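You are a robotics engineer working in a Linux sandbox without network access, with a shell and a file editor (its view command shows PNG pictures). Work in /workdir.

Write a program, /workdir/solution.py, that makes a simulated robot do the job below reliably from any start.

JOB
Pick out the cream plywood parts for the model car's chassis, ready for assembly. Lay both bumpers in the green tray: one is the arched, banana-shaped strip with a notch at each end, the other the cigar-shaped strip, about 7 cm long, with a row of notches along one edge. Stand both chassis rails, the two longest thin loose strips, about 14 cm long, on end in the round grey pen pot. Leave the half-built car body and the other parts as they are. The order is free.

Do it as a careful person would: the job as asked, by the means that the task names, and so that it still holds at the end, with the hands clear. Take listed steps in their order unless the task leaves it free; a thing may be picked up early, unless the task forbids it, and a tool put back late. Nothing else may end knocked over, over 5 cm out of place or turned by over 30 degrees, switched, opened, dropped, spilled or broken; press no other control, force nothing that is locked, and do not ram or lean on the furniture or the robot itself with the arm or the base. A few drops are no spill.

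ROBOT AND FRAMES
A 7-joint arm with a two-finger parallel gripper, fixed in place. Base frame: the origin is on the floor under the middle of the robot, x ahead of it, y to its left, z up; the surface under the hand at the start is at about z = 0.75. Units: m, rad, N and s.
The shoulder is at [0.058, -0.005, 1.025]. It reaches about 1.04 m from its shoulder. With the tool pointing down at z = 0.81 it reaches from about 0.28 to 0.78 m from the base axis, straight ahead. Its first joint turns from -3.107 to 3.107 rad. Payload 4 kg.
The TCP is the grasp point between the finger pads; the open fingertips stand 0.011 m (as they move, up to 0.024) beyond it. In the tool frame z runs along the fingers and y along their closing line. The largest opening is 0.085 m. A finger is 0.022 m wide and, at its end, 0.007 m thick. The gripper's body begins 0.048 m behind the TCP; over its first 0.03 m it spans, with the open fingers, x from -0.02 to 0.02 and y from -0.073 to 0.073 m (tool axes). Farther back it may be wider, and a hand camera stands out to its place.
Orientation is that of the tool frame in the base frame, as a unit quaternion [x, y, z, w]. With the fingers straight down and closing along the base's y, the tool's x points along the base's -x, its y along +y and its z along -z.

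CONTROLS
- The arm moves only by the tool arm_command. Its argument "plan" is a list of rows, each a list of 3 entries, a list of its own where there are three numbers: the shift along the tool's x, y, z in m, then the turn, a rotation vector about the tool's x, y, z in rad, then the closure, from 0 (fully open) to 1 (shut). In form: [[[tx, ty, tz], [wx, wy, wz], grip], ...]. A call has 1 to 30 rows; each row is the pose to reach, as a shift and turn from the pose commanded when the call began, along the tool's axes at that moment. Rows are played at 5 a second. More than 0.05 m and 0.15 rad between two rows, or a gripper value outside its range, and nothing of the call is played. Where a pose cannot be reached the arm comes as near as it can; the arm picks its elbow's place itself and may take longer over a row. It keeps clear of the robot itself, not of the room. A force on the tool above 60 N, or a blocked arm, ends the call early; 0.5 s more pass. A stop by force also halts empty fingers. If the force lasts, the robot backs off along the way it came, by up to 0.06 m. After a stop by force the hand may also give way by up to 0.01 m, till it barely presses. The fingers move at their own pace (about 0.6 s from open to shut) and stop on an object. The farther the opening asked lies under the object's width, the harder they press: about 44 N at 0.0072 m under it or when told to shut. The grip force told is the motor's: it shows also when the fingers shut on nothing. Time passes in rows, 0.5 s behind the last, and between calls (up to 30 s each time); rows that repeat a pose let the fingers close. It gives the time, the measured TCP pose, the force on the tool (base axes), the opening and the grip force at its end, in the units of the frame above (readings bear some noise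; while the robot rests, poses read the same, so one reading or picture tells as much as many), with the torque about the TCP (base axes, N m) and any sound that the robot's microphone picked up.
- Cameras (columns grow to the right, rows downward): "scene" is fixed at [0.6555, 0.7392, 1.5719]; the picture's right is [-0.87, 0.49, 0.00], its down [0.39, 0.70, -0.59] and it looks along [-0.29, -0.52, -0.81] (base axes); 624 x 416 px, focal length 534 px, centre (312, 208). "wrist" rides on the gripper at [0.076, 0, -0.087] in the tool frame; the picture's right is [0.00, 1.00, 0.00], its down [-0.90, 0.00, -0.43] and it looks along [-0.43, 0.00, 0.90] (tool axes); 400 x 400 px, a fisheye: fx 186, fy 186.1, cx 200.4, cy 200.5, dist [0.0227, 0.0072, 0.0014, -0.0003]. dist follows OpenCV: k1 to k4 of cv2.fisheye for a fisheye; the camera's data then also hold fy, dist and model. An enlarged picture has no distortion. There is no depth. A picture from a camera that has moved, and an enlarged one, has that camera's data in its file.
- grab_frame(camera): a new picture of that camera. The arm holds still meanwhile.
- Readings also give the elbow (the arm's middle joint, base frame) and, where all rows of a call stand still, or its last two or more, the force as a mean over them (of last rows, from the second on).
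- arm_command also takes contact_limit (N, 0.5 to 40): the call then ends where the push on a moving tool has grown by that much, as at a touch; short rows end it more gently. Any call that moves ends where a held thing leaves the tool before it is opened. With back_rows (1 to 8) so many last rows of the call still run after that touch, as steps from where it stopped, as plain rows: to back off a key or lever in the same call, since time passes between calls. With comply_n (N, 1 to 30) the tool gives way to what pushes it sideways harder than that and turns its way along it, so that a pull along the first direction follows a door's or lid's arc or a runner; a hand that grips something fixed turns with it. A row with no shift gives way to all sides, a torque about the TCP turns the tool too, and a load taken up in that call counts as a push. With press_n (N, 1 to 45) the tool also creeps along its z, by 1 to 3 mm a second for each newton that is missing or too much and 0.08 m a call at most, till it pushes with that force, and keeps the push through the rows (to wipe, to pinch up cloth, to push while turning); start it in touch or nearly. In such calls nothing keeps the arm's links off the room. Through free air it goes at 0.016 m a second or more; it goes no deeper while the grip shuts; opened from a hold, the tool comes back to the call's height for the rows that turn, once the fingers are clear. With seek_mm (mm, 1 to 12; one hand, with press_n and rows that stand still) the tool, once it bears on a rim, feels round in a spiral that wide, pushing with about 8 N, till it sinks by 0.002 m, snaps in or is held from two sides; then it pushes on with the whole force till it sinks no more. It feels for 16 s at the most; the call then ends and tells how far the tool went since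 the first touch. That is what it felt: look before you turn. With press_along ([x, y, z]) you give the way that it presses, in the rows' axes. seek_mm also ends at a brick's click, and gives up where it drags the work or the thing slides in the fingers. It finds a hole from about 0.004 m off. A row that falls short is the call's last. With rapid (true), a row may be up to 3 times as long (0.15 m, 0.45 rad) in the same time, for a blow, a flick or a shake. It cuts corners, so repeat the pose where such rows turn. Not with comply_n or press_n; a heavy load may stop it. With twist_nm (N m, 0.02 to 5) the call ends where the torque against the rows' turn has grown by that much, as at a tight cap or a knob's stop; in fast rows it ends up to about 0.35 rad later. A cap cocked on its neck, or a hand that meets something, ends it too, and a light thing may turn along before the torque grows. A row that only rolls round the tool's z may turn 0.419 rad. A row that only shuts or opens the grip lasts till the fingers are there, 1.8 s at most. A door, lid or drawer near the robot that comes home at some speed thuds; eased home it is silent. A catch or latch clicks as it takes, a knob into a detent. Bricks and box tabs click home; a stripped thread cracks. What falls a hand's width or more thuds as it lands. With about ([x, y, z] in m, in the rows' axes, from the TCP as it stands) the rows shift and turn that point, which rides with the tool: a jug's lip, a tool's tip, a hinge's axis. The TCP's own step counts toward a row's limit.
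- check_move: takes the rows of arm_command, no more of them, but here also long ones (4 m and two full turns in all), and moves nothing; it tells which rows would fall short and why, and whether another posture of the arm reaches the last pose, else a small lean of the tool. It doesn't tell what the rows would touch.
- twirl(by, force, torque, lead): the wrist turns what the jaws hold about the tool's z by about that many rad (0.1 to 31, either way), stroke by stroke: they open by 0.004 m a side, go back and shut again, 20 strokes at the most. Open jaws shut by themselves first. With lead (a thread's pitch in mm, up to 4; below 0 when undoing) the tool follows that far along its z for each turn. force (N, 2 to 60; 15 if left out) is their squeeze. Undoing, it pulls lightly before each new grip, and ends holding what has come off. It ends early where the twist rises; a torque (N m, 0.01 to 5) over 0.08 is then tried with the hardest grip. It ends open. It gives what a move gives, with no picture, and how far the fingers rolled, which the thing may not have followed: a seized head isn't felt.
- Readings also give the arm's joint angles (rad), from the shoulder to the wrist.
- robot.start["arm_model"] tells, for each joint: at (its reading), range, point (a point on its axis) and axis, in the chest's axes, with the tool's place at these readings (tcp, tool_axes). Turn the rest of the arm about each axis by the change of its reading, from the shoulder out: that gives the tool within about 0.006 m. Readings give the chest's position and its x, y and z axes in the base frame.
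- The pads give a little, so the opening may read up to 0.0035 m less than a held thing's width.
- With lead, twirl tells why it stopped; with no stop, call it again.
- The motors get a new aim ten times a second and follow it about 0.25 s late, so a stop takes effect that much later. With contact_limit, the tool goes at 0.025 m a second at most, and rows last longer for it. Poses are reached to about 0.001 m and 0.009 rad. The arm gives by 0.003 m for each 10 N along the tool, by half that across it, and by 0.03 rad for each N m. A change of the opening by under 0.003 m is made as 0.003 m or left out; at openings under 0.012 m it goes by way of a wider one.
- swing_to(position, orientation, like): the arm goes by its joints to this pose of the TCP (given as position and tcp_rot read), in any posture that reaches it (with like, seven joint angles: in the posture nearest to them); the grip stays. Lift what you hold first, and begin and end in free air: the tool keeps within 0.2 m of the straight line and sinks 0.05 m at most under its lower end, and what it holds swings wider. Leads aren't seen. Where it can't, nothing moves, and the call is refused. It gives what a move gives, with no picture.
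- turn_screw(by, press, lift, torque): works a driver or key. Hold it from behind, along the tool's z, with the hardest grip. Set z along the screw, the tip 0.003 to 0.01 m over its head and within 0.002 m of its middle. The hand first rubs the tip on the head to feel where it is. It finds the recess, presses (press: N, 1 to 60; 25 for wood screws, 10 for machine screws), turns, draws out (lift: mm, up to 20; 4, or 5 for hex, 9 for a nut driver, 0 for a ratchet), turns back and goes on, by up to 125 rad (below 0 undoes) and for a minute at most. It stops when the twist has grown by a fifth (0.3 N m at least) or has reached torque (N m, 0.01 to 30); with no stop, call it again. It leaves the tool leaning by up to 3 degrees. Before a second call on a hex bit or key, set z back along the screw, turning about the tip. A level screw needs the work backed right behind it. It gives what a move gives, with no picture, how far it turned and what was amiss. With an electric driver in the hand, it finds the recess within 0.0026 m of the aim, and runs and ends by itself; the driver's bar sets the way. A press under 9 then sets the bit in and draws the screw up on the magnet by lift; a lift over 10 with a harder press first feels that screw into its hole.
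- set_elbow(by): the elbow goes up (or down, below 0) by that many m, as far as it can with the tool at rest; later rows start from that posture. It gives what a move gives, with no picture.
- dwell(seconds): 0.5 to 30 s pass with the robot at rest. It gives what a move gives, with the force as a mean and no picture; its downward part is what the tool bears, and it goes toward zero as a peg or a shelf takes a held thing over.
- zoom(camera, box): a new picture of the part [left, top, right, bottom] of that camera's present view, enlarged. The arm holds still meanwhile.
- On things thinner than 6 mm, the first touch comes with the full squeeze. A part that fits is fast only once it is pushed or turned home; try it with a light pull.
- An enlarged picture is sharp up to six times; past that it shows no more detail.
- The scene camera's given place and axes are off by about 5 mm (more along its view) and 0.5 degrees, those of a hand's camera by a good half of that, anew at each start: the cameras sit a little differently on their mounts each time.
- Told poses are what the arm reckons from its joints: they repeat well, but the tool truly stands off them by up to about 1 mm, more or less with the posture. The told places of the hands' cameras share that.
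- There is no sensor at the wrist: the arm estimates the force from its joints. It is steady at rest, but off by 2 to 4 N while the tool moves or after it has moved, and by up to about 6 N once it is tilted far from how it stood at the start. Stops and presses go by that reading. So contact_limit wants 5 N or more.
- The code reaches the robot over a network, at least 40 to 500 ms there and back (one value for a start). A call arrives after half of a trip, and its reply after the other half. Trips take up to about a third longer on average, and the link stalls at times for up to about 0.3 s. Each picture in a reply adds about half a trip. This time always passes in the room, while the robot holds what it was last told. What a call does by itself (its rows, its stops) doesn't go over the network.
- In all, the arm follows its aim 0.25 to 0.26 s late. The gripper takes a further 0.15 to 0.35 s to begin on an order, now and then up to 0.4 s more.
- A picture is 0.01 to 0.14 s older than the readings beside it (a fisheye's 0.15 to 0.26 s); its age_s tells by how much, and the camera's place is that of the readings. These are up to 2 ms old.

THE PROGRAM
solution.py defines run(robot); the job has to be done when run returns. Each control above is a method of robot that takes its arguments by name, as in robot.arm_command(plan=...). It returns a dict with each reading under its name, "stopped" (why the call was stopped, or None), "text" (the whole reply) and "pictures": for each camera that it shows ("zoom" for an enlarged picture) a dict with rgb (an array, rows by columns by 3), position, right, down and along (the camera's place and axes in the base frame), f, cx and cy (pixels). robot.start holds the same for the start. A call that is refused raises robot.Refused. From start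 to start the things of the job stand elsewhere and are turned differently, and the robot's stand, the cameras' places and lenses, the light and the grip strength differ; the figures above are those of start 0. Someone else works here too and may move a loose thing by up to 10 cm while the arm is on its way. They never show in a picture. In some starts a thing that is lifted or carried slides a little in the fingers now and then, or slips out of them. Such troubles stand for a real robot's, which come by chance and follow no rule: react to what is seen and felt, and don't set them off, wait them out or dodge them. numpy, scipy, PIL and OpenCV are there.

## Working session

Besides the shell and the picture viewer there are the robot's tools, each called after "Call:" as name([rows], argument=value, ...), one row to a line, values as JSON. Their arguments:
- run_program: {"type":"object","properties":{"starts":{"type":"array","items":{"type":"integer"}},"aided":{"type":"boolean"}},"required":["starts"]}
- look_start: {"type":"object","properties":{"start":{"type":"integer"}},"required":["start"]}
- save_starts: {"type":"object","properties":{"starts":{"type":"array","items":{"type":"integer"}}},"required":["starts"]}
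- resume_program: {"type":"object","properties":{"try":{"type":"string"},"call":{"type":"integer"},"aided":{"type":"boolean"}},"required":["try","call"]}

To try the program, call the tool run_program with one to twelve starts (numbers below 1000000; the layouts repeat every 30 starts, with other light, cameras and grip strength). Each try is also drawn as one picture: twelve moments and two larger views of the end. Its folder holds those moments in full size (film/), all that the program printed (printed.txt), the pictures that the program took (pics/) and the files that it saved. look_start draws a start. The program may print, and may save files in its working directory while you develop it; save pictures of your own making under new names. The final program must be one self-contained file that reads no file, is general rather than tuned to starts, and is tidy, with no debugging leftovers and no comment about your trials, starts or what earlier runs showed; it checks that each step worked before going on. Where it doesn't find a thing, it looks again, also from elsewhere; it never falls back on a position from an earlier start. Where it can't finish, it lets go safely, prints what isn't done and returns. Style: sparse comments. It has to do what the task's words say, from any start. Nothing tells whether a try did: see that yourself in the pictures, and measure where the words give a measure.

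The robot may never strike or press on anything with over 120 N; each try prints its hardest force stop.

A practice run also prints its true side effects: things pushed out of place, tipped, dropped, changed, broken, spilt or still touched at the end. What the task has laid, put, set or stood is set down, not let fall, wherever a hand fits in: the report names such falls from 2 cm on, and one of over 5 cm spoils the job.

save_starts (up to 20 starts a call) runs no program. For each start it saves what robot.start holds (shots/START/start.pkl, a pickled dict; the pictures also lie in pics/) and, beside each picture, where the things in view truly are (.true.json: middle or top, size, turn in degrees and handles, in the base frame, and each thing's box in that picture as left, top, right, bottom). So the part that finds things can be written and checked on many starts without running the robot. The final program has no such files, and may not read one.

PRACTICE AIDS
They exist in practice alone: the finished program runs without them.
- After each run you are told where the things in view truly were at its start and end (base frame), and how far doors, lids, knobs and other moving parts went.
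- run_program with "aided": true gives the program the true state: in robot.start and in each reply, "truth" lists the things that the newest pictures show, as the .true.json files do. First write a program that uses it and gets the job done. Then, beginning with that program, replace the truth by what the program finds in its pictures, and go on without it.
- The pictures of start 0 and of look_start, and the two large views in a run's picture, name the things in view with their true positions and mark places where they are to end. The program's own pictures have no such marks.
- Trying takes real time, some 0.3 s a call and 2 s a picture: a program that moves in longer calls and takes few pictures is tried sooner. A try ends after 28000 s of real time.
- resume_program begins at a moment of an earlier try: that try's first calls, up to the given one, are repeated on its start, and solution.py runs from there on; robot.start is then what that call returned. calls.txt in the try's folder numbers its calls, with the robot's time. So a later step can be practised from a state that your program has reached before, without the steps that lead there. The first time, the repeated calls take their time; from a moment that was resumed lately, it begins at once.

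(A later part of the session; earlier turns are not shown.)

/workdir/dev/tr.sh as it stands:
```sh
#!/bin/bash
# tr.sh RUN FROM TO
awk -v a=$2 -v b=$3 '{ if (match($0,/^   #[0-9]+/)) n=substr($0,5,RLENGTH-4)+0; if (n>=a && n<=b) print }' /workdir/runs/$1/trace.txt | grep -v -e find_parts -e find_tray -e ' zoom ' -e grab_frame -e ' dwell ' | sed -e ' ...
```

```bash
cd /workdir; wc -l src/*; cat src/d_job.py
```

```text
  212 src/a_head.py
  410 src/b_vision.py
  258 src/c_arm.py
  703 src/d_job.py
 1583 total
# ---------------------------------------------------------------- grasps and placements

LOOK_HEIGHT = TABLE + 0.205
APPROACH = 0.11
HOVER = 0.03
POT_HOVER = 0.15
RAIL_LEAN = np.radians(14)
RELEASE = 0.009


@lru_cache(None)
def waist(shape, along, span, endwise):
    """How pads that touch a shape over some span close on it: middle, width and heading."""
    if endwise:
        origin, skews = [0, along], [90]
    else:
        origin, skews = [along, 0], [0] if shape is RAIL else range(-24, 25, 2)
    fits = []
    for skew in np.radians(skews):
        axes = turn(skew * UP)[:2, :2]
        run, across = ((shape.edge - origin) @ axes).T
        held = across[np.abs(run) < span / 2 + 0.0005]
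        fits.append((origin + axes[:, 1] * (held.min() + held.max()) / 2, np.ptp(held), skew))
    return min(fits, key=lambda fit: fit[1] + 0.002 * abs(fit[2]))


def pad_span(tilt):
    """The length of a lying part's edge that a tilted pad touches."""
    return PLY / abs(np.tan(tilt))


@dataclass
class Grasp:
    """A pinch on a lying part with the corners of tilted pads: across it, or end to end."""
    along: float
    facing: int
    tilt: float
    endwise: bool = False

    def on(self, part):
        """The pose with the fingertips on the part's bed, the opening for it, and the width held."""
        span, side = pad_span(self.tilt), -np.sign(self.tilt)
        middle, width, skew = waist(part.shape, self.along, span, self.endwise)
        gap = width + (0.012 if part.shape is RAIL else 0.008)
        way = self.facing * part.axes @ heading(skew)
        pose = Pose(np.zeros(3), np.arctan2(way[1], way[0]), self.tilt)
        corner = part.points(middle) + side * span / 2 * heading(pose.yaw) - PLY * UP
        pose.p = corner - pose.R @ [side * PAD_HALF, 0, tip_length(gap)]
        return pose.unwound(), gap, width

    def resembles(self, other):
        return (self.facing, self.endwise) == (other.facing, other.endwise) and self.tilt * other.tilt > 0


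def grasp_options(shape):
    """Grasps with their costs, each where the part doesn't widen under the pads' rising edges."""
    if shape is RAIL:
        for degrees, cost in ((30, 0), (20, 0.3), (38, 0.5), (12, 1.2)):
            tilt = np.radians(degrees)
            yield cost, Grasp(-0.0495 + pad_span(tilt) / 2, 1, tilt)
            yield cost + 0.3, Grasp(0.0445 - pad_span(tilt) / 2, -1, tilt)
        return
    straight = 0.0185 if shape is BANANA else 0.022
    for (degrees, cost), sign in product(((21, 0), (14, 0.1), (29, 0.4), (9, 0.8)), (1, -1)):
        tilt = sign * np.radians(degrees)
        for along, facing in product(np.linspace(-0.012, 0.012, 7), (1, -1)):
            spare = straight - abs(along) - pad_span(tilt) / 2
            if spare > 0:
                yield cost + 60 * abs(along) + 2 * ramp(spare, 0.006, 0), Grasp(along, facing, tilt)
        if shape is BANANA:
            yield cost, Grasp(-0.008 + pad_span(tilt) / 2, sign, tilt, endwise=True)


def shortfall(distance, wanted):
    """A cost that is zero from the wanted distance on and large at a collision."""
    lack = max(1 - distance / wanted, 0)
    return 3 * lack ** 2 + 4 * (distance < 0.001)


def cheapest(options, extra, tries):
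    """Rank (cost, option) pairs, working out the extra cost only where it could matter."""
    ranked = []
    for cost, option in sorted(options, key=lambda pair: pair[0])[:tries]:
        if len(ranked) > 2 and cost > ranked[2][0] - 0.3 or ranked and ranked[0][0] < cost - 0.5:
            break
        more = extra(option)
        if np.isfinite(more):
            ranked = sorted(ranked + [(cost + more, option)], key=lambda pair: pair[0])
    return ranked


def resting(held, gap, spot, yaw, tip=0.0):
    """The pose that has a held part lying on a spot along a heading, level but for a tip."""
    level = np.clip(np.arctan2(held.axes[0, 2], -held.axes[2, 2]), -0.8, 0.8)
    pose = Pose(np.zeros(3), 0.0, level + tip)
    pose.yaw = yaw - pose.carry(held).yaw
    part = pose.carry(held)
    lowest = min(part.outline()[:, 2].min() - PLY, (tip_corners(gap) @ pose.R[2]).min())
    return replace(pose, p=spot - at_height(part.centre, lowest)).unwound()


def lay_options(tray, held, gap, laid):
    """Poses that lay a held bumper in the tray, with their costs; it leaves room for the other."""
    slots = [(0, side * (0.021 if gap > 0.04 or len(laid) else 0.008), 0, 0) for side in (1, -1)]
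    slots += [(side * 0.026, 0, yaw, 2) for side in (1, -1) for yaw in (55, 70, 110, 125)]
    if len(laid):
        slots += product((-0.03, -0.012, 0.012, 0.03), (-0.018, 0, 0.018), range(0, 180, 30), [0.7])
    obstacles = np.vstack([tray.walls(), laid])
    for (x, y, yaw, cost), flip, tip in product(slots, (0, 180), (0, 0.2, -0.2)):
        pose = resting(held, gap, tray.points([x, y], TRAY_FLOOR), tray.yaw + np.radians(yaw + flip), tip)
        room = min(tray.room(pose.carry(held).outline()).min(),
                   clearance(pose, gap + RELEASE, obstacles, held))
        yield cost + 15 * abs(tip) + shortfall(room, 0.01), pose


def stand_options(pot, held, gap, standing):
    """Poses that set a held rail's free end on the pot's floor, its top leaning near the far rim."""
    way = held.axes[:, 0] * np.sign(held.axes[:, 0] @ [0.8, 0, 0.6])
    foot = held.centre + way * RAIL.length / 2 - held.axes[:, 2] * PLY / 2
    tilt = RAIL_LEAN - np.arctan2(way[0], way[2])
    others = np.vstack([np.linspace(a, b, 40) for a, b in standing] + [np.zeros((0, 3))])
    rim = at_height(pot, POT_TOP) + (POT_RADIUS - 0.001) * circle(72)
    spots = ((0.011, 0.002), (-0.011, 0.002), (0.014, -0.01), (-0.014, -0.01))
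    for bearing, (aside, back) in product(np.radians(np.arange(-165, 166, 15)), spots):
        pose = Pose(np.zeros(3), np.arctan2(pot[1], pot[0]) + bearing, tilt)
        ahead = heading(pose.yaw)
        pose.p = at_height(pot, POT_FLOOR) - back * ahead + aside * np.cross(UP, ahead) - pose.R @ foot
        room = min(clearance(pose.shifted(up * UP), gap + RELEASE, others, held)
                   for up in (0, 0.03, 0.06, 0.09))
        cost = shortfall(room - 0.006, 0.016) + shortfall(clearance(pose, gap + RELEASE, rim), 0.008)
        # Rails that lean different ways can be told apart afterwards.
        cost += sum(ramp(unit(at_height(a - b, 0)) @ ahead, 0.6, 0.9) for a, b in standing)
        yield cost + 0.5 * (back < 0), pose


def descent(goal, held):
    """The way down to a placing pose; it begins where the camera sees the place past the part."""
    if held.shape is not RAIL:
        return [goal.shifted(HOVER * UP), goal]
    hover, lookout = goal.shifted(POT_HOVER * UP), replace(goal, tilt=max(goal.tilt, -0.5))
    return [lookout.shifted(hover.carry(held).foot() - lookout.carry(held).foot()), hover, goal]


# ---------------------------------------------------------------- looking

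class Bench:
    """What is known of the table and the things on it, and the looks that keep it up to date."""

    def __init__(self, robot, arm):
        self.robot, self.arm = robot, arm
        pictures = robot.start["pictures"]
        self.home, self.home_view = arm.pose, View(pictures["wrist"])
        self.offset, self.calibrated = np.zeros(3), False
        self.table = table_outline([View(picture) for picture in pictures.values()])
        self.grid = Grid(np.maximum(self.table.min(0), -REACH) - 0.04,
                         np.minimum(self.table.max(0), REACH) + 0.04, 0.003)
        self.levels = np.linspace(TRAY_TOP + 0.004, CLUTTER_TOP, 9)
        self.solid = np.array([self.grid.fill(self.table)] * len(self.levels))
        self.pot = self.tray = None
        self.leads = {thing: [] for thing in ("pot", "tray", RAIL, CIGAR, BANANA)}
        self.fresh, self.laid, self.standing = set(), {}, []

    def workspace(self, grid):
        top = ndimage.binary_dilation(grid.fill(self.table), iterations=int(0.02 / grid.step))
        return top & (np.linalg.norm(grid.xy, axis=-1) < REACH)

    def inland(self, point):
        """How far a point lies inside the table's edge."""
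        return cv2.pointPolygonTest(self.table.astype(np.float32), tuple(point[:2]), True)

    def frame(self, name):
        centre, yaw = (self.pot, 0.0) if name == "pot" else (self.tray.centre, self.tray.yaw)
        return Pose(at_height(centre, 0), yaw)

    def wrist_view(self, picture):
        tool = self.arm.measured.R
        return View(picture, tool @ self.offset, tool)

    def zoom(self, points):
        """A wrist close-up that takes in some points."""
        self.arm.settle()
        now, view = self.arm.measured, self.home_view
        uv = view.pixels(((points - now.p) @ now.R - self.offset) @ self.home.R.T + self.home.p)
        size = np.array(view.blue.shape[::-1])
        half = np.clip(np.ptp(uv, axis=0).max() / 2 + 4, 20, 0.35 * size[0])
        middle = np.clip((uv.min(0) + uv.max(0)) / 2, half + 12, size - half - 12)
        box = [int(v) for v in np.r_[middle - half, middle + half]]
        return self.wrist_view(self.robot.zoom(camera="wrist", box=box)["pictures"]["zoom"])

    def close_up(self, points):
        """A close-up of points on the table, without the floor beyond its edge."""
        view = self.zoom(points)
        if min(map(self.inland, points)) < 0.015:
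            view.hide_floor()
        return view

    def calibrate(self):
        arm = self.arm
        pads = np.vstack([tip_corners(FULL_GAP), tip_corners(0.02) + [0.008, 0, 0]])
        views, gaps = [], []
        for gap in (FULL_GAP, 0.026):
            arm.grip(gap)
            views.append(self.zoom(arm.measured.p + pads @ arm.measured.R.T))
            gaps.append(arm.gap)
        offset, score = camera_offset(*views, gaps, arm.measured.p)
        if score > 0.5:
            self.offset, self.calibrated = offset, True

    def glance(self):
        """A wide wrist picture: it clears free space and brings pot and tray up to date."""
        view = self.wrist_view(self.robot.grab_frame(camera="wrist")["pictures"]["wrist"])
        if self.arm.load is not None:
            view.hide(self.arm.measured.carry(self.arm.load).outline())
        self.carve(view)
        grid = Grid.around(view.eye, 0.3, 0.003)
        allowed = self.workspace(grid)
        self.fresh = set()
        if view.eye[2] > POT_TOP + 0.05:
            pot, score = find_pot(view, grid, allowed)
            shift = at_height(pot - self.pot, 0) if self.pot is not None else UP
            if score > (0.5 if np.linalg.norm(shift) < 0.012 else 1.15):
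                self.standing = [(foot + shift, top + shift) for foot, top in self.standing]
                self.pot, self.leads["pot"] = pot, [pot]
                self.fresh.add("pot")
        tray = find_tray(view, grid, allowed)
        if tray:
            if self.tray is not None:
                tray.yaw = self.tray.yaw + wrap(2 * (tray.yaw - self.tray.yaw)) / 2
            self.tray, self.leads["tray"] = tray, [tray.centre]
            self.fresh.add("tray")
        return view

    def carve(self, view):
        """Space is free along every ray that ends on the table or on something small."""
        grid = Grid.around(view.eye, 0.45, 0.0015)
        ground = at_height(grid.xy, FACE)
        seen = view.sees(ground) & (np.linalg.norm(ground - view.eye, axis=-1) < 0.5)
        low = view.top(np.maximum(view.bare, view.green), grid, FACE) > 0.5
        inland = ndimage.binary_erosion(grid.fill(self.table), iterations=20, border_value=1)
        labels, _ = ndimage.label(ndimage.binary_opening(~((low | ~inland) & seen)))
        free = (np.bincount(labels.ravel()) * grid.step ** 2 < 0.002)[labels] | (labels == 0)
        free = (ndimage.binary_erosion(free) & seen).astype(np.uint8)
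        for layer, z in zip(self.solid, self.levels):
            cells = (view.onto(at_height(self.grid.xy, z), FACE)[..., :2] - grid.low) / grid.step
            layer &= cv2.remap(free, cells.astype(np.float32), None, cv2.INTER_NEAREST) == 0

    def survey(self):
        """Note where the scene camera suggests to look for each thing."""
        whole = View(self.robot.grab_frame(camera="scene")["pictures"]["scene"])
        area = self.workspace(self.grid)
        (pot, score), tray = find_pot(whole, self.grid, area), find_tray(whole, self.grid, area)
        self.leads["pot"] = [pot] if score > 0.7 else []
        self.leads["tray"] = [tray.centre] if tray else []
        ground, size = at_height(self.grid.xy[area], FACE), np.array(whole.blue.shape[::-1])
        ground = ground[whole.sees(ground)]
        found = []
        if len(ground):
            uv = whole.pixels(ground)
            span = size * np.clip(0.0013 / whole.grain(ground.mean(0)), 0.4, 0.6)
            low, high = np.minimum(uv.min(0), size - span), np.maximum(uv.max(0) - span, 0)
            counts = np.ceil(np.maximum(high - low, 0) / (0.7 * span)).astype(int) + 1
            for corner in product(*map(np.linspace, low, high, counts)):
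                inside = np.all((uv > corner) & (uv < corner + span), 1)
                if inside.mean() > 0.04:
                    box = [int(v) for v in np.r_[corner, corner + span]]
                    view = View(self.robot.zoom(camera="scene", box=box)["pictures"]["zoom"])
                    grid = Grid(ground[inside].min(0) - 0.03, ground[inside].max(0) + 0.03, 0.002)
                    for shape in (RAIL, CIGAR, BANANA):
                        found += find_parts(view, shape, grid, 3, self.workspace(grid))
        for shape in (RAIL, CIGAR, BANANA):
            spots = []
            for part in sorted(found, key=lambda p: -p.score):
                apart = all(np.linalg.norm(part.centre - spot) > 0.015 for spot in spots)
                if part.shape is shape and part.score > 0.7 and apart:
                    spots.append(part.centre)
            self.leads[shape] = spots[:3]

    def go_over(self, spot):
        """Bring the wrist camera over a spot, high above everything."""
        arm, kinematics = self.arm, self.arm.kinematics
        ahead = np.arctan2(spot[1], spot[0])
        radius = np.clip(np.hypot(*spot[:2]) - 0.076, 0.33, 0.7)
        height = LOOK_HEIGHT
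        if arm.load is not None:
            height += max(np.linalg.norm(arm.load.ends(), axis=1).max() - 0.05, 0)
        pose = kinematics.drawn_in(Pose(at_height(radius * heading(ahead), height), ahead))
        arm.rise(height)
        twisted = abs(arm.q[2]) > 0.7 or abs(arm.q[4]) > 1.7
        blocked = kinematics.trace(arm.q, kinematics.way(arm.pose, pose))[0] is None
        if arm.load is None and (twisted or blocked):
            arm.rise(height + 0.05)
            arm.swing(kinematics.drawn_in(pose.shifted(0.05 * UP)))
        arm.go(*kinematics.way(arm.pose, pose)[1:])

    def look_at(self, spot):
        self.go_over(spot)
        if not self.calibrated and self.arm.load is None:
            self.calibrate()
< truncated lines 305-393 >
...ef check_tray(self):
        """See which bumpers lie in the tray."""
        self.locate("tray")
        view = self.zoom(at_height(self.tray.centre, FACE) + 0.08 * circle(16))
        frame, before, self.laid = self.frame("tray"), self.laid, {}
        for shape in (CIGAR, BANANA):
            part = recognise(view, shape, Grid.around(self.tray.centre, 0.09, 0.001))
            if part:
                self.leads[shape] = [part.centre]
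                if self.in_tray(part):
                    part.centre = view.onto(part.centre, TRAY_FLOOR + PLY)
                    self.laid[shape] = frame.take(part)
            elif shape in before and filled(view, frame.carry(before[shape])):
                self.laid[shape] = before[shape]

    def in_tray(self, part):
        return self.tray.room(part.outline()).min() > -0.002

    def in_pot(self, foot):
        """See whether the pot is still round a held rail's foot: its floor hides the blue table."""
        view = self.glance()
        floor = np.vstack([at_height(self.pot, POT_FLOOR) + r * circle(24) for r in (0.014, 0.021, 0.028)])
        blue = (view.sample(view.neutral, floor) < 0.5) & view.sees(floor)
        return blue.mean() < 0.2 and np.linalg.norm(foot[:2] - self.pot) < POT_RADIUS - 0.003

    def count_standing(self, expected):
        """See how many rails stand in the pot, from up to three places."""
        self.locate("pot")
        best = []
        for aside in (0, 0.07, -0.07):
            if aside:
                self.look_past(self.pot, aside)
            view = self.zoom(at_height(self.pot, POT_TOP + 0.04) + 0.065 * circle(16))
            best = max(best, find_standing(view, self.pot), key=len)
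            if len(best) >= expected:
                self.standing = best
                break
        return len(best)

    def clutter(self):
        """Points round the space that has not been seen to be free, the pot aside."""
        shell = self.solid & ~ndimage.binary_erosion(self.solid)
        shell[:, ::2, ::2] = shell[:, 1::2, 1::2] = False
        level, row, col = np.nonzero(shell)
        cloud = np.column_stack([self.grid.xy[row, col], self.levels[level]])
        return cloud[np.linalg.norm(cloud[:, :2] - self.pot, axis=1) > POT_RADIUS + 0.008]

    def obstacles(self, with_pot=True):
        """Points on all that stands higher than a flat part."""
        clouds = [self.clutter(), self.tray.walls()]
        if with_pot:
            clouds += [at_height(self.pot, z) + POT_RADIUS * circle(48) for z in np.linspace(FACE, POT_TOP, 14)]
            clouds += [at_height(self.pot, POT_TOP) + r * circle(24) for r in (0.01, 0.02, 0.03)]
            clouds += [np.linspace(low, top, 30) for foot, top in self.standing
                       for low in (foot, at_height(top, FACE))]
        return np.vstack(clouds)

    def contents(self):
        """Points on what lies in the tray."""
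        outlines = [self.frame("tray").carry(part).outline() for part in self.laid.values()]
        return np.vstack(outlines + [np.zeros((0, 3))])


# ---------------------------------------------------------------- the job

class Job:
    def __init__(self, robot):
        self.troubles = (Mishap, robot.Refused)
        self.arm = Arm(robot)
        self.bench = Bench(robot, self.arm)
        self.stood, self.origin = 0, None

    def route(self, goal):
        """The lowest way to a pose that keeps the hand and its load clear, and wide of the pot."""
        arm, pot = self.arm, at_height(self.bench.pot, POT_TOP)
        obstacles = np.vstack([self.bench.obstacles()] + [pot + r * circle(48) for r in np.arange(0.06, 0.13, 0.02)])
        for lift in np.arange(0, 0.26, 0.025):
            z = min(arm.pose.p[2], goal.p[2]) + lift
            way = arm.kinematics.way(*(replace(pose, p=at_height(pose.p, max(z, pose.p[2])))
                                       for pose in (arm.pose, goal)))
            if all(clearance(pose, arm.gap, obstacles, arm.load) > 0.011
                   and pose.carry(arm.load).foot()[2] > TABLE + 0.02 for pose in between(way, 0.012, 0.08)):
                break
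        return way + [goal]

    def deliveries(self, start, q, held, gap, obstacles):
        """Ranked poses that put a held part in its place, the arm coming from start in posture q."""
        bench = self.bench
        if held.shape is RAIL:
            options = stand_options(bench.pot, held, gap, bench.standing)
        else:
            options = lay_options(bench.tray, held, gap, bench.contents())

        def extra(pose):
            kinematics, (lookout, *rest) = self.arm.kinematics, descent(pose, held)
            strain = kinematics.trace(q, [start, *kinematics.way(start, lookout), lookout, *rest])[1]
            room = clearance(pose, gap + RELEASE, obstacles)
            return strain + shortfall(room, 0.01) + 0.05 * abs(pose.yaw - start.yaw)

        return cheapest(options, extra, 150)

    def approach(self, pose):
        """The way to a grasp: across at the present height, then part of the way down."""
        kinematics, start = self.arm.kinematics, self.arm.pose
        across = kinematics.way(start, replace(pose, p=at_height(pose.p, start.p[2])))
        return across[1:] + [kinematics.drawn_in(pose.shifted(APPROACH * UP))]

    def choose_grasp(self, part, flat, tried):
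        """The best grasp that is clear of the neighbours and lets the part be put in its place."""
        arm, tall = self.arm, self.bench.obstacles()
        tall = tall[np.linalg.norm(tall[:, :2] - part.centre[:2], axis=1) < 0.3]
        beyond = self.bench.obstacles(with_pot=part.shape is not RAIL)
        options = []
        for cost, grasp in grasp_options(part.shape):
            pose, gap, _ = grasp.on(part)
            down = between([self.approach(pose)[-1], pose.shifted(HOVER * UP), pose], 0.016, 1)
            room = min(clearance(step, gap, tall) for step in down)
            if room > -0.002 and arm.kinematics.in_reach(pose):
                cost += shortfall(room, 0.012) + shortfall(clearance(pose, gap, flat), 0.004)
                cost += sum(2.0 * (grasp == other) + 1.5 * grasp.resembles(other) for other in tried)
                options.append((cost, grasp))

        def extra(grasp):
            pose, _, width = grasp.on(part)
            hover = pose.shifted(HOVER * UP)
            q, strain = arm.kinematics.trace(arm.q, [arm.pose, *self.approach(pose), hover, pose, hover])
            ends = self.deliveries(hover, q, pose.take(part), width, beyond) if q is not None else []
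            return strain + ends[0][0] if ends else np.inf

        for _, grasp in cheapest(options, extra, 400):
            pose = grasp.on(part)[0]
            if arm.can_follow(self.approach(pose) + [pose.shifted(HOVER * UP), pose]):
                return grasp
        return None

    def pick(self, part, grasp, flat, insist):
        """Take a part; with insist, also where it is hard to see or lies on something."""
        arm, bench = self.arm, self.bench
        pose, gap, _ = grasp.on(part)
        arm.grip(gap)
        arm.go(*self.approach(pose))
        pot = bench.pot
        bench.glance()
        if np.linalg.norm(bench.pot - pot) > 0.012 and clearance(pose, gap, bench.obstacles()) < 0.01:
            raise Mishap("the pot was moved into the way")
        arm.go(pose.shifted(HOVER * UP), step=0.025)
        seen = bench.confirm(part)
        if seen is None and not insist:
            raise Mishap("it is not where it was")
        part = seen or part
        pose, gap, width = grasp.on(part)
        pose.yaw = arm.pose.yaw + wrap(pose.yaw - arm.pose.yaw)
        arm.go(pose.shifted(HOVER * UP))
        # At first the fingers stay above whatever a part lies on, so as not to pinch that too.
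        shallow = part.raised and not insist and clearance(pose, width, flat) < 0.001
        height = arm.touch(pose, 0.005, part.centre[2] - FACE + (-PLY - 0.0005 if shallow else 0.005))
        if height is not None and height > (0.008 if insist else 0.002):
            raise Mishap("a finger came down on something")
        lengthening = tip_length(width) - tip_length(arm.gap)
        if lengthening > 0.001:
            arm.go(arm.pose.shifted((0.0004 - lengthening) * arm.pose.R[:, 2]))
        # A bumper's curved edges would shoot out of the hardest grip.
        for opening in (width - 0.004, 0 if part.shape is RAIL else width - 0.004):
            arm.grip(opening)
            if arm.squeeze < FIRM or abs(arm.gap - width) > 0.004:
                arm.release(max(arm.gap + 0.004, width + 0.004))
                raise Mishap("the fingers missed it")
        self.origin = at_height(part.centre, part.centre[2] - PLY), part.yaw
        arm.load = arm.pose.take(part)
        arm.go(arm.pose.shifted(HOVER * UP), step=0.008)
        bench.check_load()

    def deliver(self):
        """Carry the load over its place, look again, and put it there once nothing has shifted."""
        arm, bench = self.arm, self.bench
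        rail = arm.load.shape is RAIL
        name = "pot" if rail else "tray"
        for _ in range(6):
            obstacles = bench.obstacles(with_pot=not rail)
            for _, goal in self.deliveries(arm.pose, arm.q, arm.load, arm.gap, obstacles):
                lookout, *rest = descent(goal, arm.load)
                way = self.route(lookout)
                if arm.can_follow(way + rest):
                    break
            else:
                raise Mishap(f"there is no way into the {name}")
            planned = bench.frame(name).take(goal.carry(arm.load))
            arm.go(*way, step=0.025)
            bench.check_load()
            bench.glance()
            if name not in bench.fresh:
                bench.locate(name)
                continue
            drift = bench.frame(name).carry(planned).ends() - goal.carry(arm.load).ends()
            if np.linalg.norm(drift, axis=1).max() < 0.009:
                lower = np.argmin(goal.carry(arm.load).ends()[:, 2])
                goal = goal.shifted(drift[lower] if rail else at_height(drift.mean(0), 0))
                if self.stand(goal) if rail else self.lay(goal):
                    return
        raise Mishap(f"it could not be put into the {name}")

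    def lay(self, goal):
        arm = self.arm
        arm.go(goal.shifted(HOVER * UP))
        height = arm.touch(goal, 0.006, 0.006)
        arrived = height is None or height < 0.005
        if arrived:
            arm.release(arm.gap + RELEASE)
        arm.go(goal.shifted(HOVER * UP), step=0.012)
        return arrived

    def stand(self, goal):
        arm, bench = self.arm, self.bench
        arm.go(goal.shifted(POT_HOVER * UP))
        height = arm.touch(goal, 0.008, 0.012)
        foot, top = sorted(arm.pose.carry(arm.load).ends(), key=lambda end: end[2])
        inside = bench.in_pot(foot)
        if inside and (height is None or height < 0.015):
            arm.release(arm.gap + RELEASE + 0.003)
            bench.standing.append((foot, top))
            self.stood += 1
            arm.go(arm.pose.shifted(-0.05 * arm.pose.R[:, 2]), step=0.012)
            return True
        if inside:
            bench.standing.append((at_height(foot, POT_FLOOR), foot))
        arm.go(goal.shifted(POT_HOVER * UP), step=0.015)
        return False

    def recover(self):
        """Put back whatever is held and take the hand up."""
        arm = self.arm
        for _ in range(3):
            try:
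                if arm.load is not None:
                    arm.rise(arm.pose.p[2] + 0.02)
                    back = resting(arm.load, arm.gap, *self.origin)
                    arm.go(*self.route(back.shifted(HOVER * UP)), step=0.025)
                    arm.touch(back, 0.01, 0.01)
                    arm.release(arm.gap + RELEASE)
                return arm.rise(LOOK_HEIGHT)
            except self.troubles as trouble:
                print("while backing off:", trouble)

    def fetch(self, shape):
        """Bring one loose part of a shape to its place; True once it has been taken there."""
        bench, tried, last, lost = self.bench, [], None, None
        for _ in range(7):
            self.origin = None
            try:
                if shape is RAIL and lost is not None and self.fell_into_pot(lost):
                    return True
                part, view = bench.find(shape)
                if part is None:
                    print(f"{shape.name}: not found")
                    return False
                fell_far = lost is not None and lost[2] > TRAY_FLOOR + 0.065
                if shape is not RAIL and bench.in_tray(part) and not fell_far:
                    return True
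                if last is None or np.linalg.norm(part.centre - last) > 0.01:
                    tried = []
                last, flat = part.centre, litter(view, part)
                bench.look_round(part)
                grasp = self.choose_grasp(part, flat, tried)
                if grasp is None:
                    print(f"{shape.name}: there is no safe way to take it")
                    return False
                tried.append(grasp)
                self.pick(part, grasp, flat, insist=len(tried) > 1)
                self.deliver()
                return True
            except self.troubles as trouble:
                print(f"{shape.name}: {trouble}")
                if self.origin is not None and self.arm.load is None:
                    lost = self.arm.pose.p
                self.recover()
                if self.origin is not None:
                    bench.leads[shape][:1] = [at_height(self.arm.pose.p, FACE)]
        return False

    def fell_into_pot(self, lost):
        near = np.linalg.norm(lost[:2] - self.bench.pot) < 0.12
        inside = near and self.bench.count_standing(self.stood + 1) > self.stood
        self.stood += int(inside)
        return inside

    def check(self, shape):
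        if shape is not RAIL:
            self.bench.check_tray()
        elif self.stood:
            self.stood = min(self.stood, self.bench.count_standing(self.stood))
        else:
            self.bench.locate("pot")

    def undone(self):
        return [shape for shape in (CIGAR, BANANA) if shape not in self.bench.laid] + [RAIL] * (2 - self.stood)

    def run(self):
        self.bench.survey()
        for _ in range(3):
            try:
                self.check(CIGAR)
                self.check(RAIL)
                for shape in self.undone():
                    if self.fetch(shape):
                        del self.bench.leads[shape][:1]
                    self.check(shape)
                self.check(CIGAR)
            except self.troubles as trouble:
                print(trouble)
            self.recover()
            if not self.undone():
                return print("Both bumpers lie in the tray and both rails stand in the pot.")
        print("Not seen in place:", ", ".join(shape.name for shape in self.undone()))


def run(robot):
    Job(robot).run()
```

```bash
cd /workdir; ls runs/024_start18; dev/tr.sh 024_start18 140 175; cat runs/024_start18/printed.txt | head -40
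```

```text
calls.txt
film
film.png
log.pkl
pics
printed.txt
solution.py
trace.txt
   #141 rows=1 t=280.4 p=[0.5567, 0.0574, 0.8751] gap=0.0248 g=0.0 q=[-0.55, 0.77, -0.34, 1.7, -0.69, 0.92, -0.97]  
   #142 rows=5 t=282.0 p=[0.5505, 0.0224, 0.9106] gap=0.0248 g=0.0 q=[-0.6, 0.71, -0.31, 1.65, -0.65, 1.06, -1.0]  
 stand -> True (0.4s)
   #143 rows=3 t=283.1 p=[0.5502, 0.0227, 0.9546] gap=0.0248 g=0.0 q=[-0.59, 0.64, -0.3, 1.61, -0.64, 1.15, -1.07]  
   #144 rows=20 t=287.8 p=[0.4896, 0.0422, 0.9544] gap=0.0248 g=0.1 q=[-0.27, 0.44, -0.52, 1.68, 0.24, 1.09, -0.23]  
 find_pot -> [[0.5654, 0.0487], 1.4951] (0.9s)
 find_standing -> [[[0.5614, 0.0207, 0.753], [0.5735, 0.0957, 0.867]]] (0.4s)
 count_standing -> 1 (1.6s)
   #148 rows=6 t=293.0 p=[0.418, 0.1881, 0.9552] gap=0.0248 g=0.1 q=[0.0, 0.4, -0.66, 1.76, 0.28, 1.07, -0.34]  
 find_pot -> [[0.5674, 0.0438], 1.7606] (0.6s)
 find -> [<chassi c=[0.4972, 0.2268, 0.753] yaw=67.2 pitch=0.0 s=0.976>, view] (9.4s)
   #152 check every row is in reach
 choose_grasp -> Grasp(along=(-0.04537878387081807), facing=1, tilt=(0.3490658503988659), endwise=False) (0.9s)
   #153 rows=1 t=306.1 p=[0.4182, 0.1877, 0.9552] gap=0.0248 g=0.0 q=[0.0, 0.4, -0.66, 1.76, 0.28, 1.07, -0.33]  
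   #154 rows=11 t=309.0 p=[0.4783, 0.183, 0.8863] gap=0.0248 g=0.1 q=[-0.37, 0.59, -0.85, 1.95, 0.33, 0.56, 0.58]  
 find_pot -> [[0.2433, 0.5384], 0.5587] (0.6s)
   #156 rows=4 t=311.4 p=[0.4786, 0.1827, 0.8056] gap=0.0248 g=0.0 q=[-0.24, 0.72, -0.66, 2.03, 0.44, 0.32, 0.52]  
 confirm -> <chassi c=[0.4971, 0.227, 0.753] yaw=67.1 pitch=0.0 s=0.976> (0.3s)
   #159 rows=1 t=314.1 p=[0.4786, 0.183, 0.8063] gap=0.0248 g=0.1 q=[-0.24, 0.71, -0.66, 2.03, 0.44, 0.32, 0.52]  
 offset [-0.1, -0.3, -0.1] [-0.002, -0.001, 0.003]
   #160 rows=6 t=315.9 p=[0.4792, 0.1829, 0.7806] gap=0.0248 g=0.0 q=[-0.19, 0.76, -0.59, 2.04, 0.47, 0.25, 0.51]  
   #161 rows=11 t=318.1 p=[0.4784, 0.1832, 0.7766] gap=0.0248 g=0.0 q=[-0.18, 0.77, -0.58, 2.04, 0.48, 0.23, 0.5] STOP 8: the force on the tool changed by as much as was asked; the commanded pos 
 touch -> 0.0002 (0.0s)
   #162 rows=1 t=319.5 p=[0.4788, 0.183, 0.7771] gap=0.0127 g=19.4 q=[-0.18, 0.77, -0.58, 2.04, 0.48, 0.23, 0.5]  
   #163 rows=1 t=320.7 p=[0.4789, 0.183, 0.7771] gap=0.0127 g=36.8 q=[-0.18, 0.77, -0.58, 2.04, 0.48, 0.23, 0.5]  
   #164 rows=4 t=322.1 p=[0.4787, 0.1826, 0.8064] gap=0.0127 g=37.3 q=[-0.24, 0.71, -0.66, 2.03, 0.44, 0.32, 0.52]  
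 fit_held -> <chassi c=[0.4972, 0.2263, 0.7829] yaw=68.9 pitch=0.2 s=1.000> (1.0s)
 route -> [<Pose [0.4787, 0.1833, 0.8816] [67.1, 20.0, 0.0]>, <Pose [0.489, 0.1721, 0.8971] [46.2, 13.9, 0.0]>, <Pose [0.4993, 0.1608, 0.9126] [25.2, 7.8, 0.0]>, <Pose [0.5095, 0.1496, 0.9281] [4.2, 1
   #167 check every row is in reach
   #168 rows=30 t=331.0 p=[0.5401, 0.1167, 0.974] gap=0.0 g=13.6 q=[-0.01, 0.59, -0.17, 1.32, -0.16, 1.36, -1.09] STOP 27: the held thing left the tool; the commanded pose is now the measured on 
>> chassis rail: the part slipped out of the fingers
   #169 rows=12 t=334.0 p=[0.491, 0.0376, 0.9546] gap=0.0 g=13.1 q=[-0.16, 0.41, -0.34, 1.68, 0.15, 1.08, -0.16]  
 find_pot -> [[0.5668, 0.0475], 1.4942] (0.7s)
 find_standing -> [[[0.5588, 0.0195, 0.753], [0.5756, 0.0942, 0.8666]]] (0.4s)
   #173 rows=2 t=338.2 p=[0.4862, 0.1016, 0.9551] gap=0.0 g=13.4 q=[-0.04, 0.43, -0.38, 1.66, 0.18, 1.09, -0.19]  
 find_pot -> [[0.5669, 0.0464], 1.4356] (0.7s)
#168 chassis rail: the part slipped out of the fingers
#281 chassis rail: not found
#404 chassis rail: not found
#525 chassis rail: not found
#533 Not seen in place: chassis rail
#533 cpu 1342
```

```bash
cd /workdir; sed -n 300,398p src/d_job.py
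```

```text
    def look_past(self, spot, aside):
        return self.look_at(at_height(spot, 0) + aside * np.cross(UP, unit(at_height(spot, 0))))

    def look_round(self, part):
        """Where something tall may be near a part, see from both sides how much room there is."""
        if np.linalg.norm(self.clutter()[:, :2] - part.centre[:2], axis=1).min(initial=1) < 0.1:
            for aside in (0.1, -0.1):
                self.look_past(part.centre, aside)
            self.go_over(part.centre)

    def places(self, thing):
        """Where to look: where it was seen last, where the scene camera has it now, then everywhere."""
        yield from self.leads[thing][:1]
        self.go_over(self.home.p)
        self.arm.rise(self.home.p[2])
        self.survey()
        yield from list(self.leads[thing])
        ring = [r * heading(a) for r, step in ((0.42, 0.6), (0.68, 0.33)) for a in np.arange(-2, 2, step)]
        yield from sorted((p for p in ring if self.inland(p) > 0), key=lambda p: np.arctan2(p[1], p[0]))

    def locate(self, name):
        """Find the pot or the tray and look at it from above."""
        for spot in self.places(name):
            self.look_at(spot)
            if name in self.fresh:
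                if np.linalg.norm(self.leads[name][0] - spot[:2]) > 0.04:
                    self.look_at(self.leads[name][0])
                return
        raise Mishap(f"the {name} was not found")

    def inspect(self, shape, spot):
        """A close-up of a spot: the part if it lies there, and the view."""
        view = self.close_up(at_height(spot, FACE) + (shape.length / 2 + 0.028) * circle(16))
        return recognise(view, shape, Grid.around(spot, shape.length / 2 + 0.04, 0.001)), view

    def hints(self, shape, spot):
        """Places round a spot that deserve a close look."""
        grid = Grid.around(spot, 0.24, 0.002)
        seen = find_parts(self.look_at(spot), shape, grid, 5, self.workspace(grid))
        hints = [part.centre for part in seen[:2] if part.score > 0.7]
        yield from hints
        if all(np.linalg.norm(hint[:2] - spot[:2]) > 0.02 for hint in hints):
            yield spot
        view = self.zoom(at_height(spot, FACE) + 0.17 * circle(16))
        part = find_overlying(view, shape, Grid.around(spot, 0.18, 0.001))
        if part.score > 0.6:
            yield part.centre

    def find(self, shape):
        """Find a loose part and look at it from above: the part (or None) and the view."""
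        for spot in self.places(shape):
            for hint in self.hints(shape, spot):
                part, view = self.inspect(shape, hint)
                if part and np.linalg.norm(part.centre[:2] - spot[:2]) > 0.05:
                    self.look_at(part.centre)
                    part, view = self.inspect(shape, part.centre)
                    if not part:
                        self.go_over(spot)
                if part:
                    others = [p for p in self.leads[shape] if np.linalg.norm(p - part.centre) > 0.035]
                    self.leads[shape] = [part.centre] + others
                    return part, view
        return None, None

    def confirm(self, part):
        """The part as seen from just above it, or None if it isn't there."""
        view, now = self.close_up(part.surroundings(0.3)), self.arm.measured
        for box, side in product(hand_boxes(self.arm.gap)[:2], (1, -1)):
            view.hide(now.p + np.array(list(product(*box.T))) * [1, side, 1] @ now.R.T)
        for fit, z in ((fit_lying, FACE), (fit_overlying, FACE + PLY)):
            seen = fit(view, part)
            if seen.score > SURE - 0.05:
                return settled(view, seen, z)
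        return None

    def check_load(self):
        """See how the part sits in the fingers now."""
        arm = self.arm
        part, normal = arm.measured.carry(arm.load), arm.measured.R @ arm.load.axes[:, 2]
        tips = [[0, side * arm.gap / 2, tip_length(arm.gap)] for side in (-1, 1)]
        pads = arm.measured.p + tips @ arm.measured.R.T
        pads -= np.outer((pads - part.centre) @ normal, normal)
        seen = fit_held(self.zoom(part.surroundings(0.35)), part, pads)
        if seen.score > 0.65:
            arm.load = arm.measured.take(seen)

    def check_tray(self):
        """See which bumpers lie in the tray."""
        self.locate("tray")
        view = self.zoom(at_height(self.tray.centre, FACE) + 0.08 * circle(16))
        frame, before, self.laid = self.frame("tray"), self.laid, {}
        for shape in (CIGAR, BANANA):
            part = recognise(view, shape, Grid.around(self.tray.centre, 0.09, 0.001))
            if part:
                self.leads[shape] = [part.centre]
                if self.in_tray(part):
                    part.centre = view.onto(part.centre, TRAY_FLOOR + PLY)
                    self.laid[shape] = frame.take(part)
```

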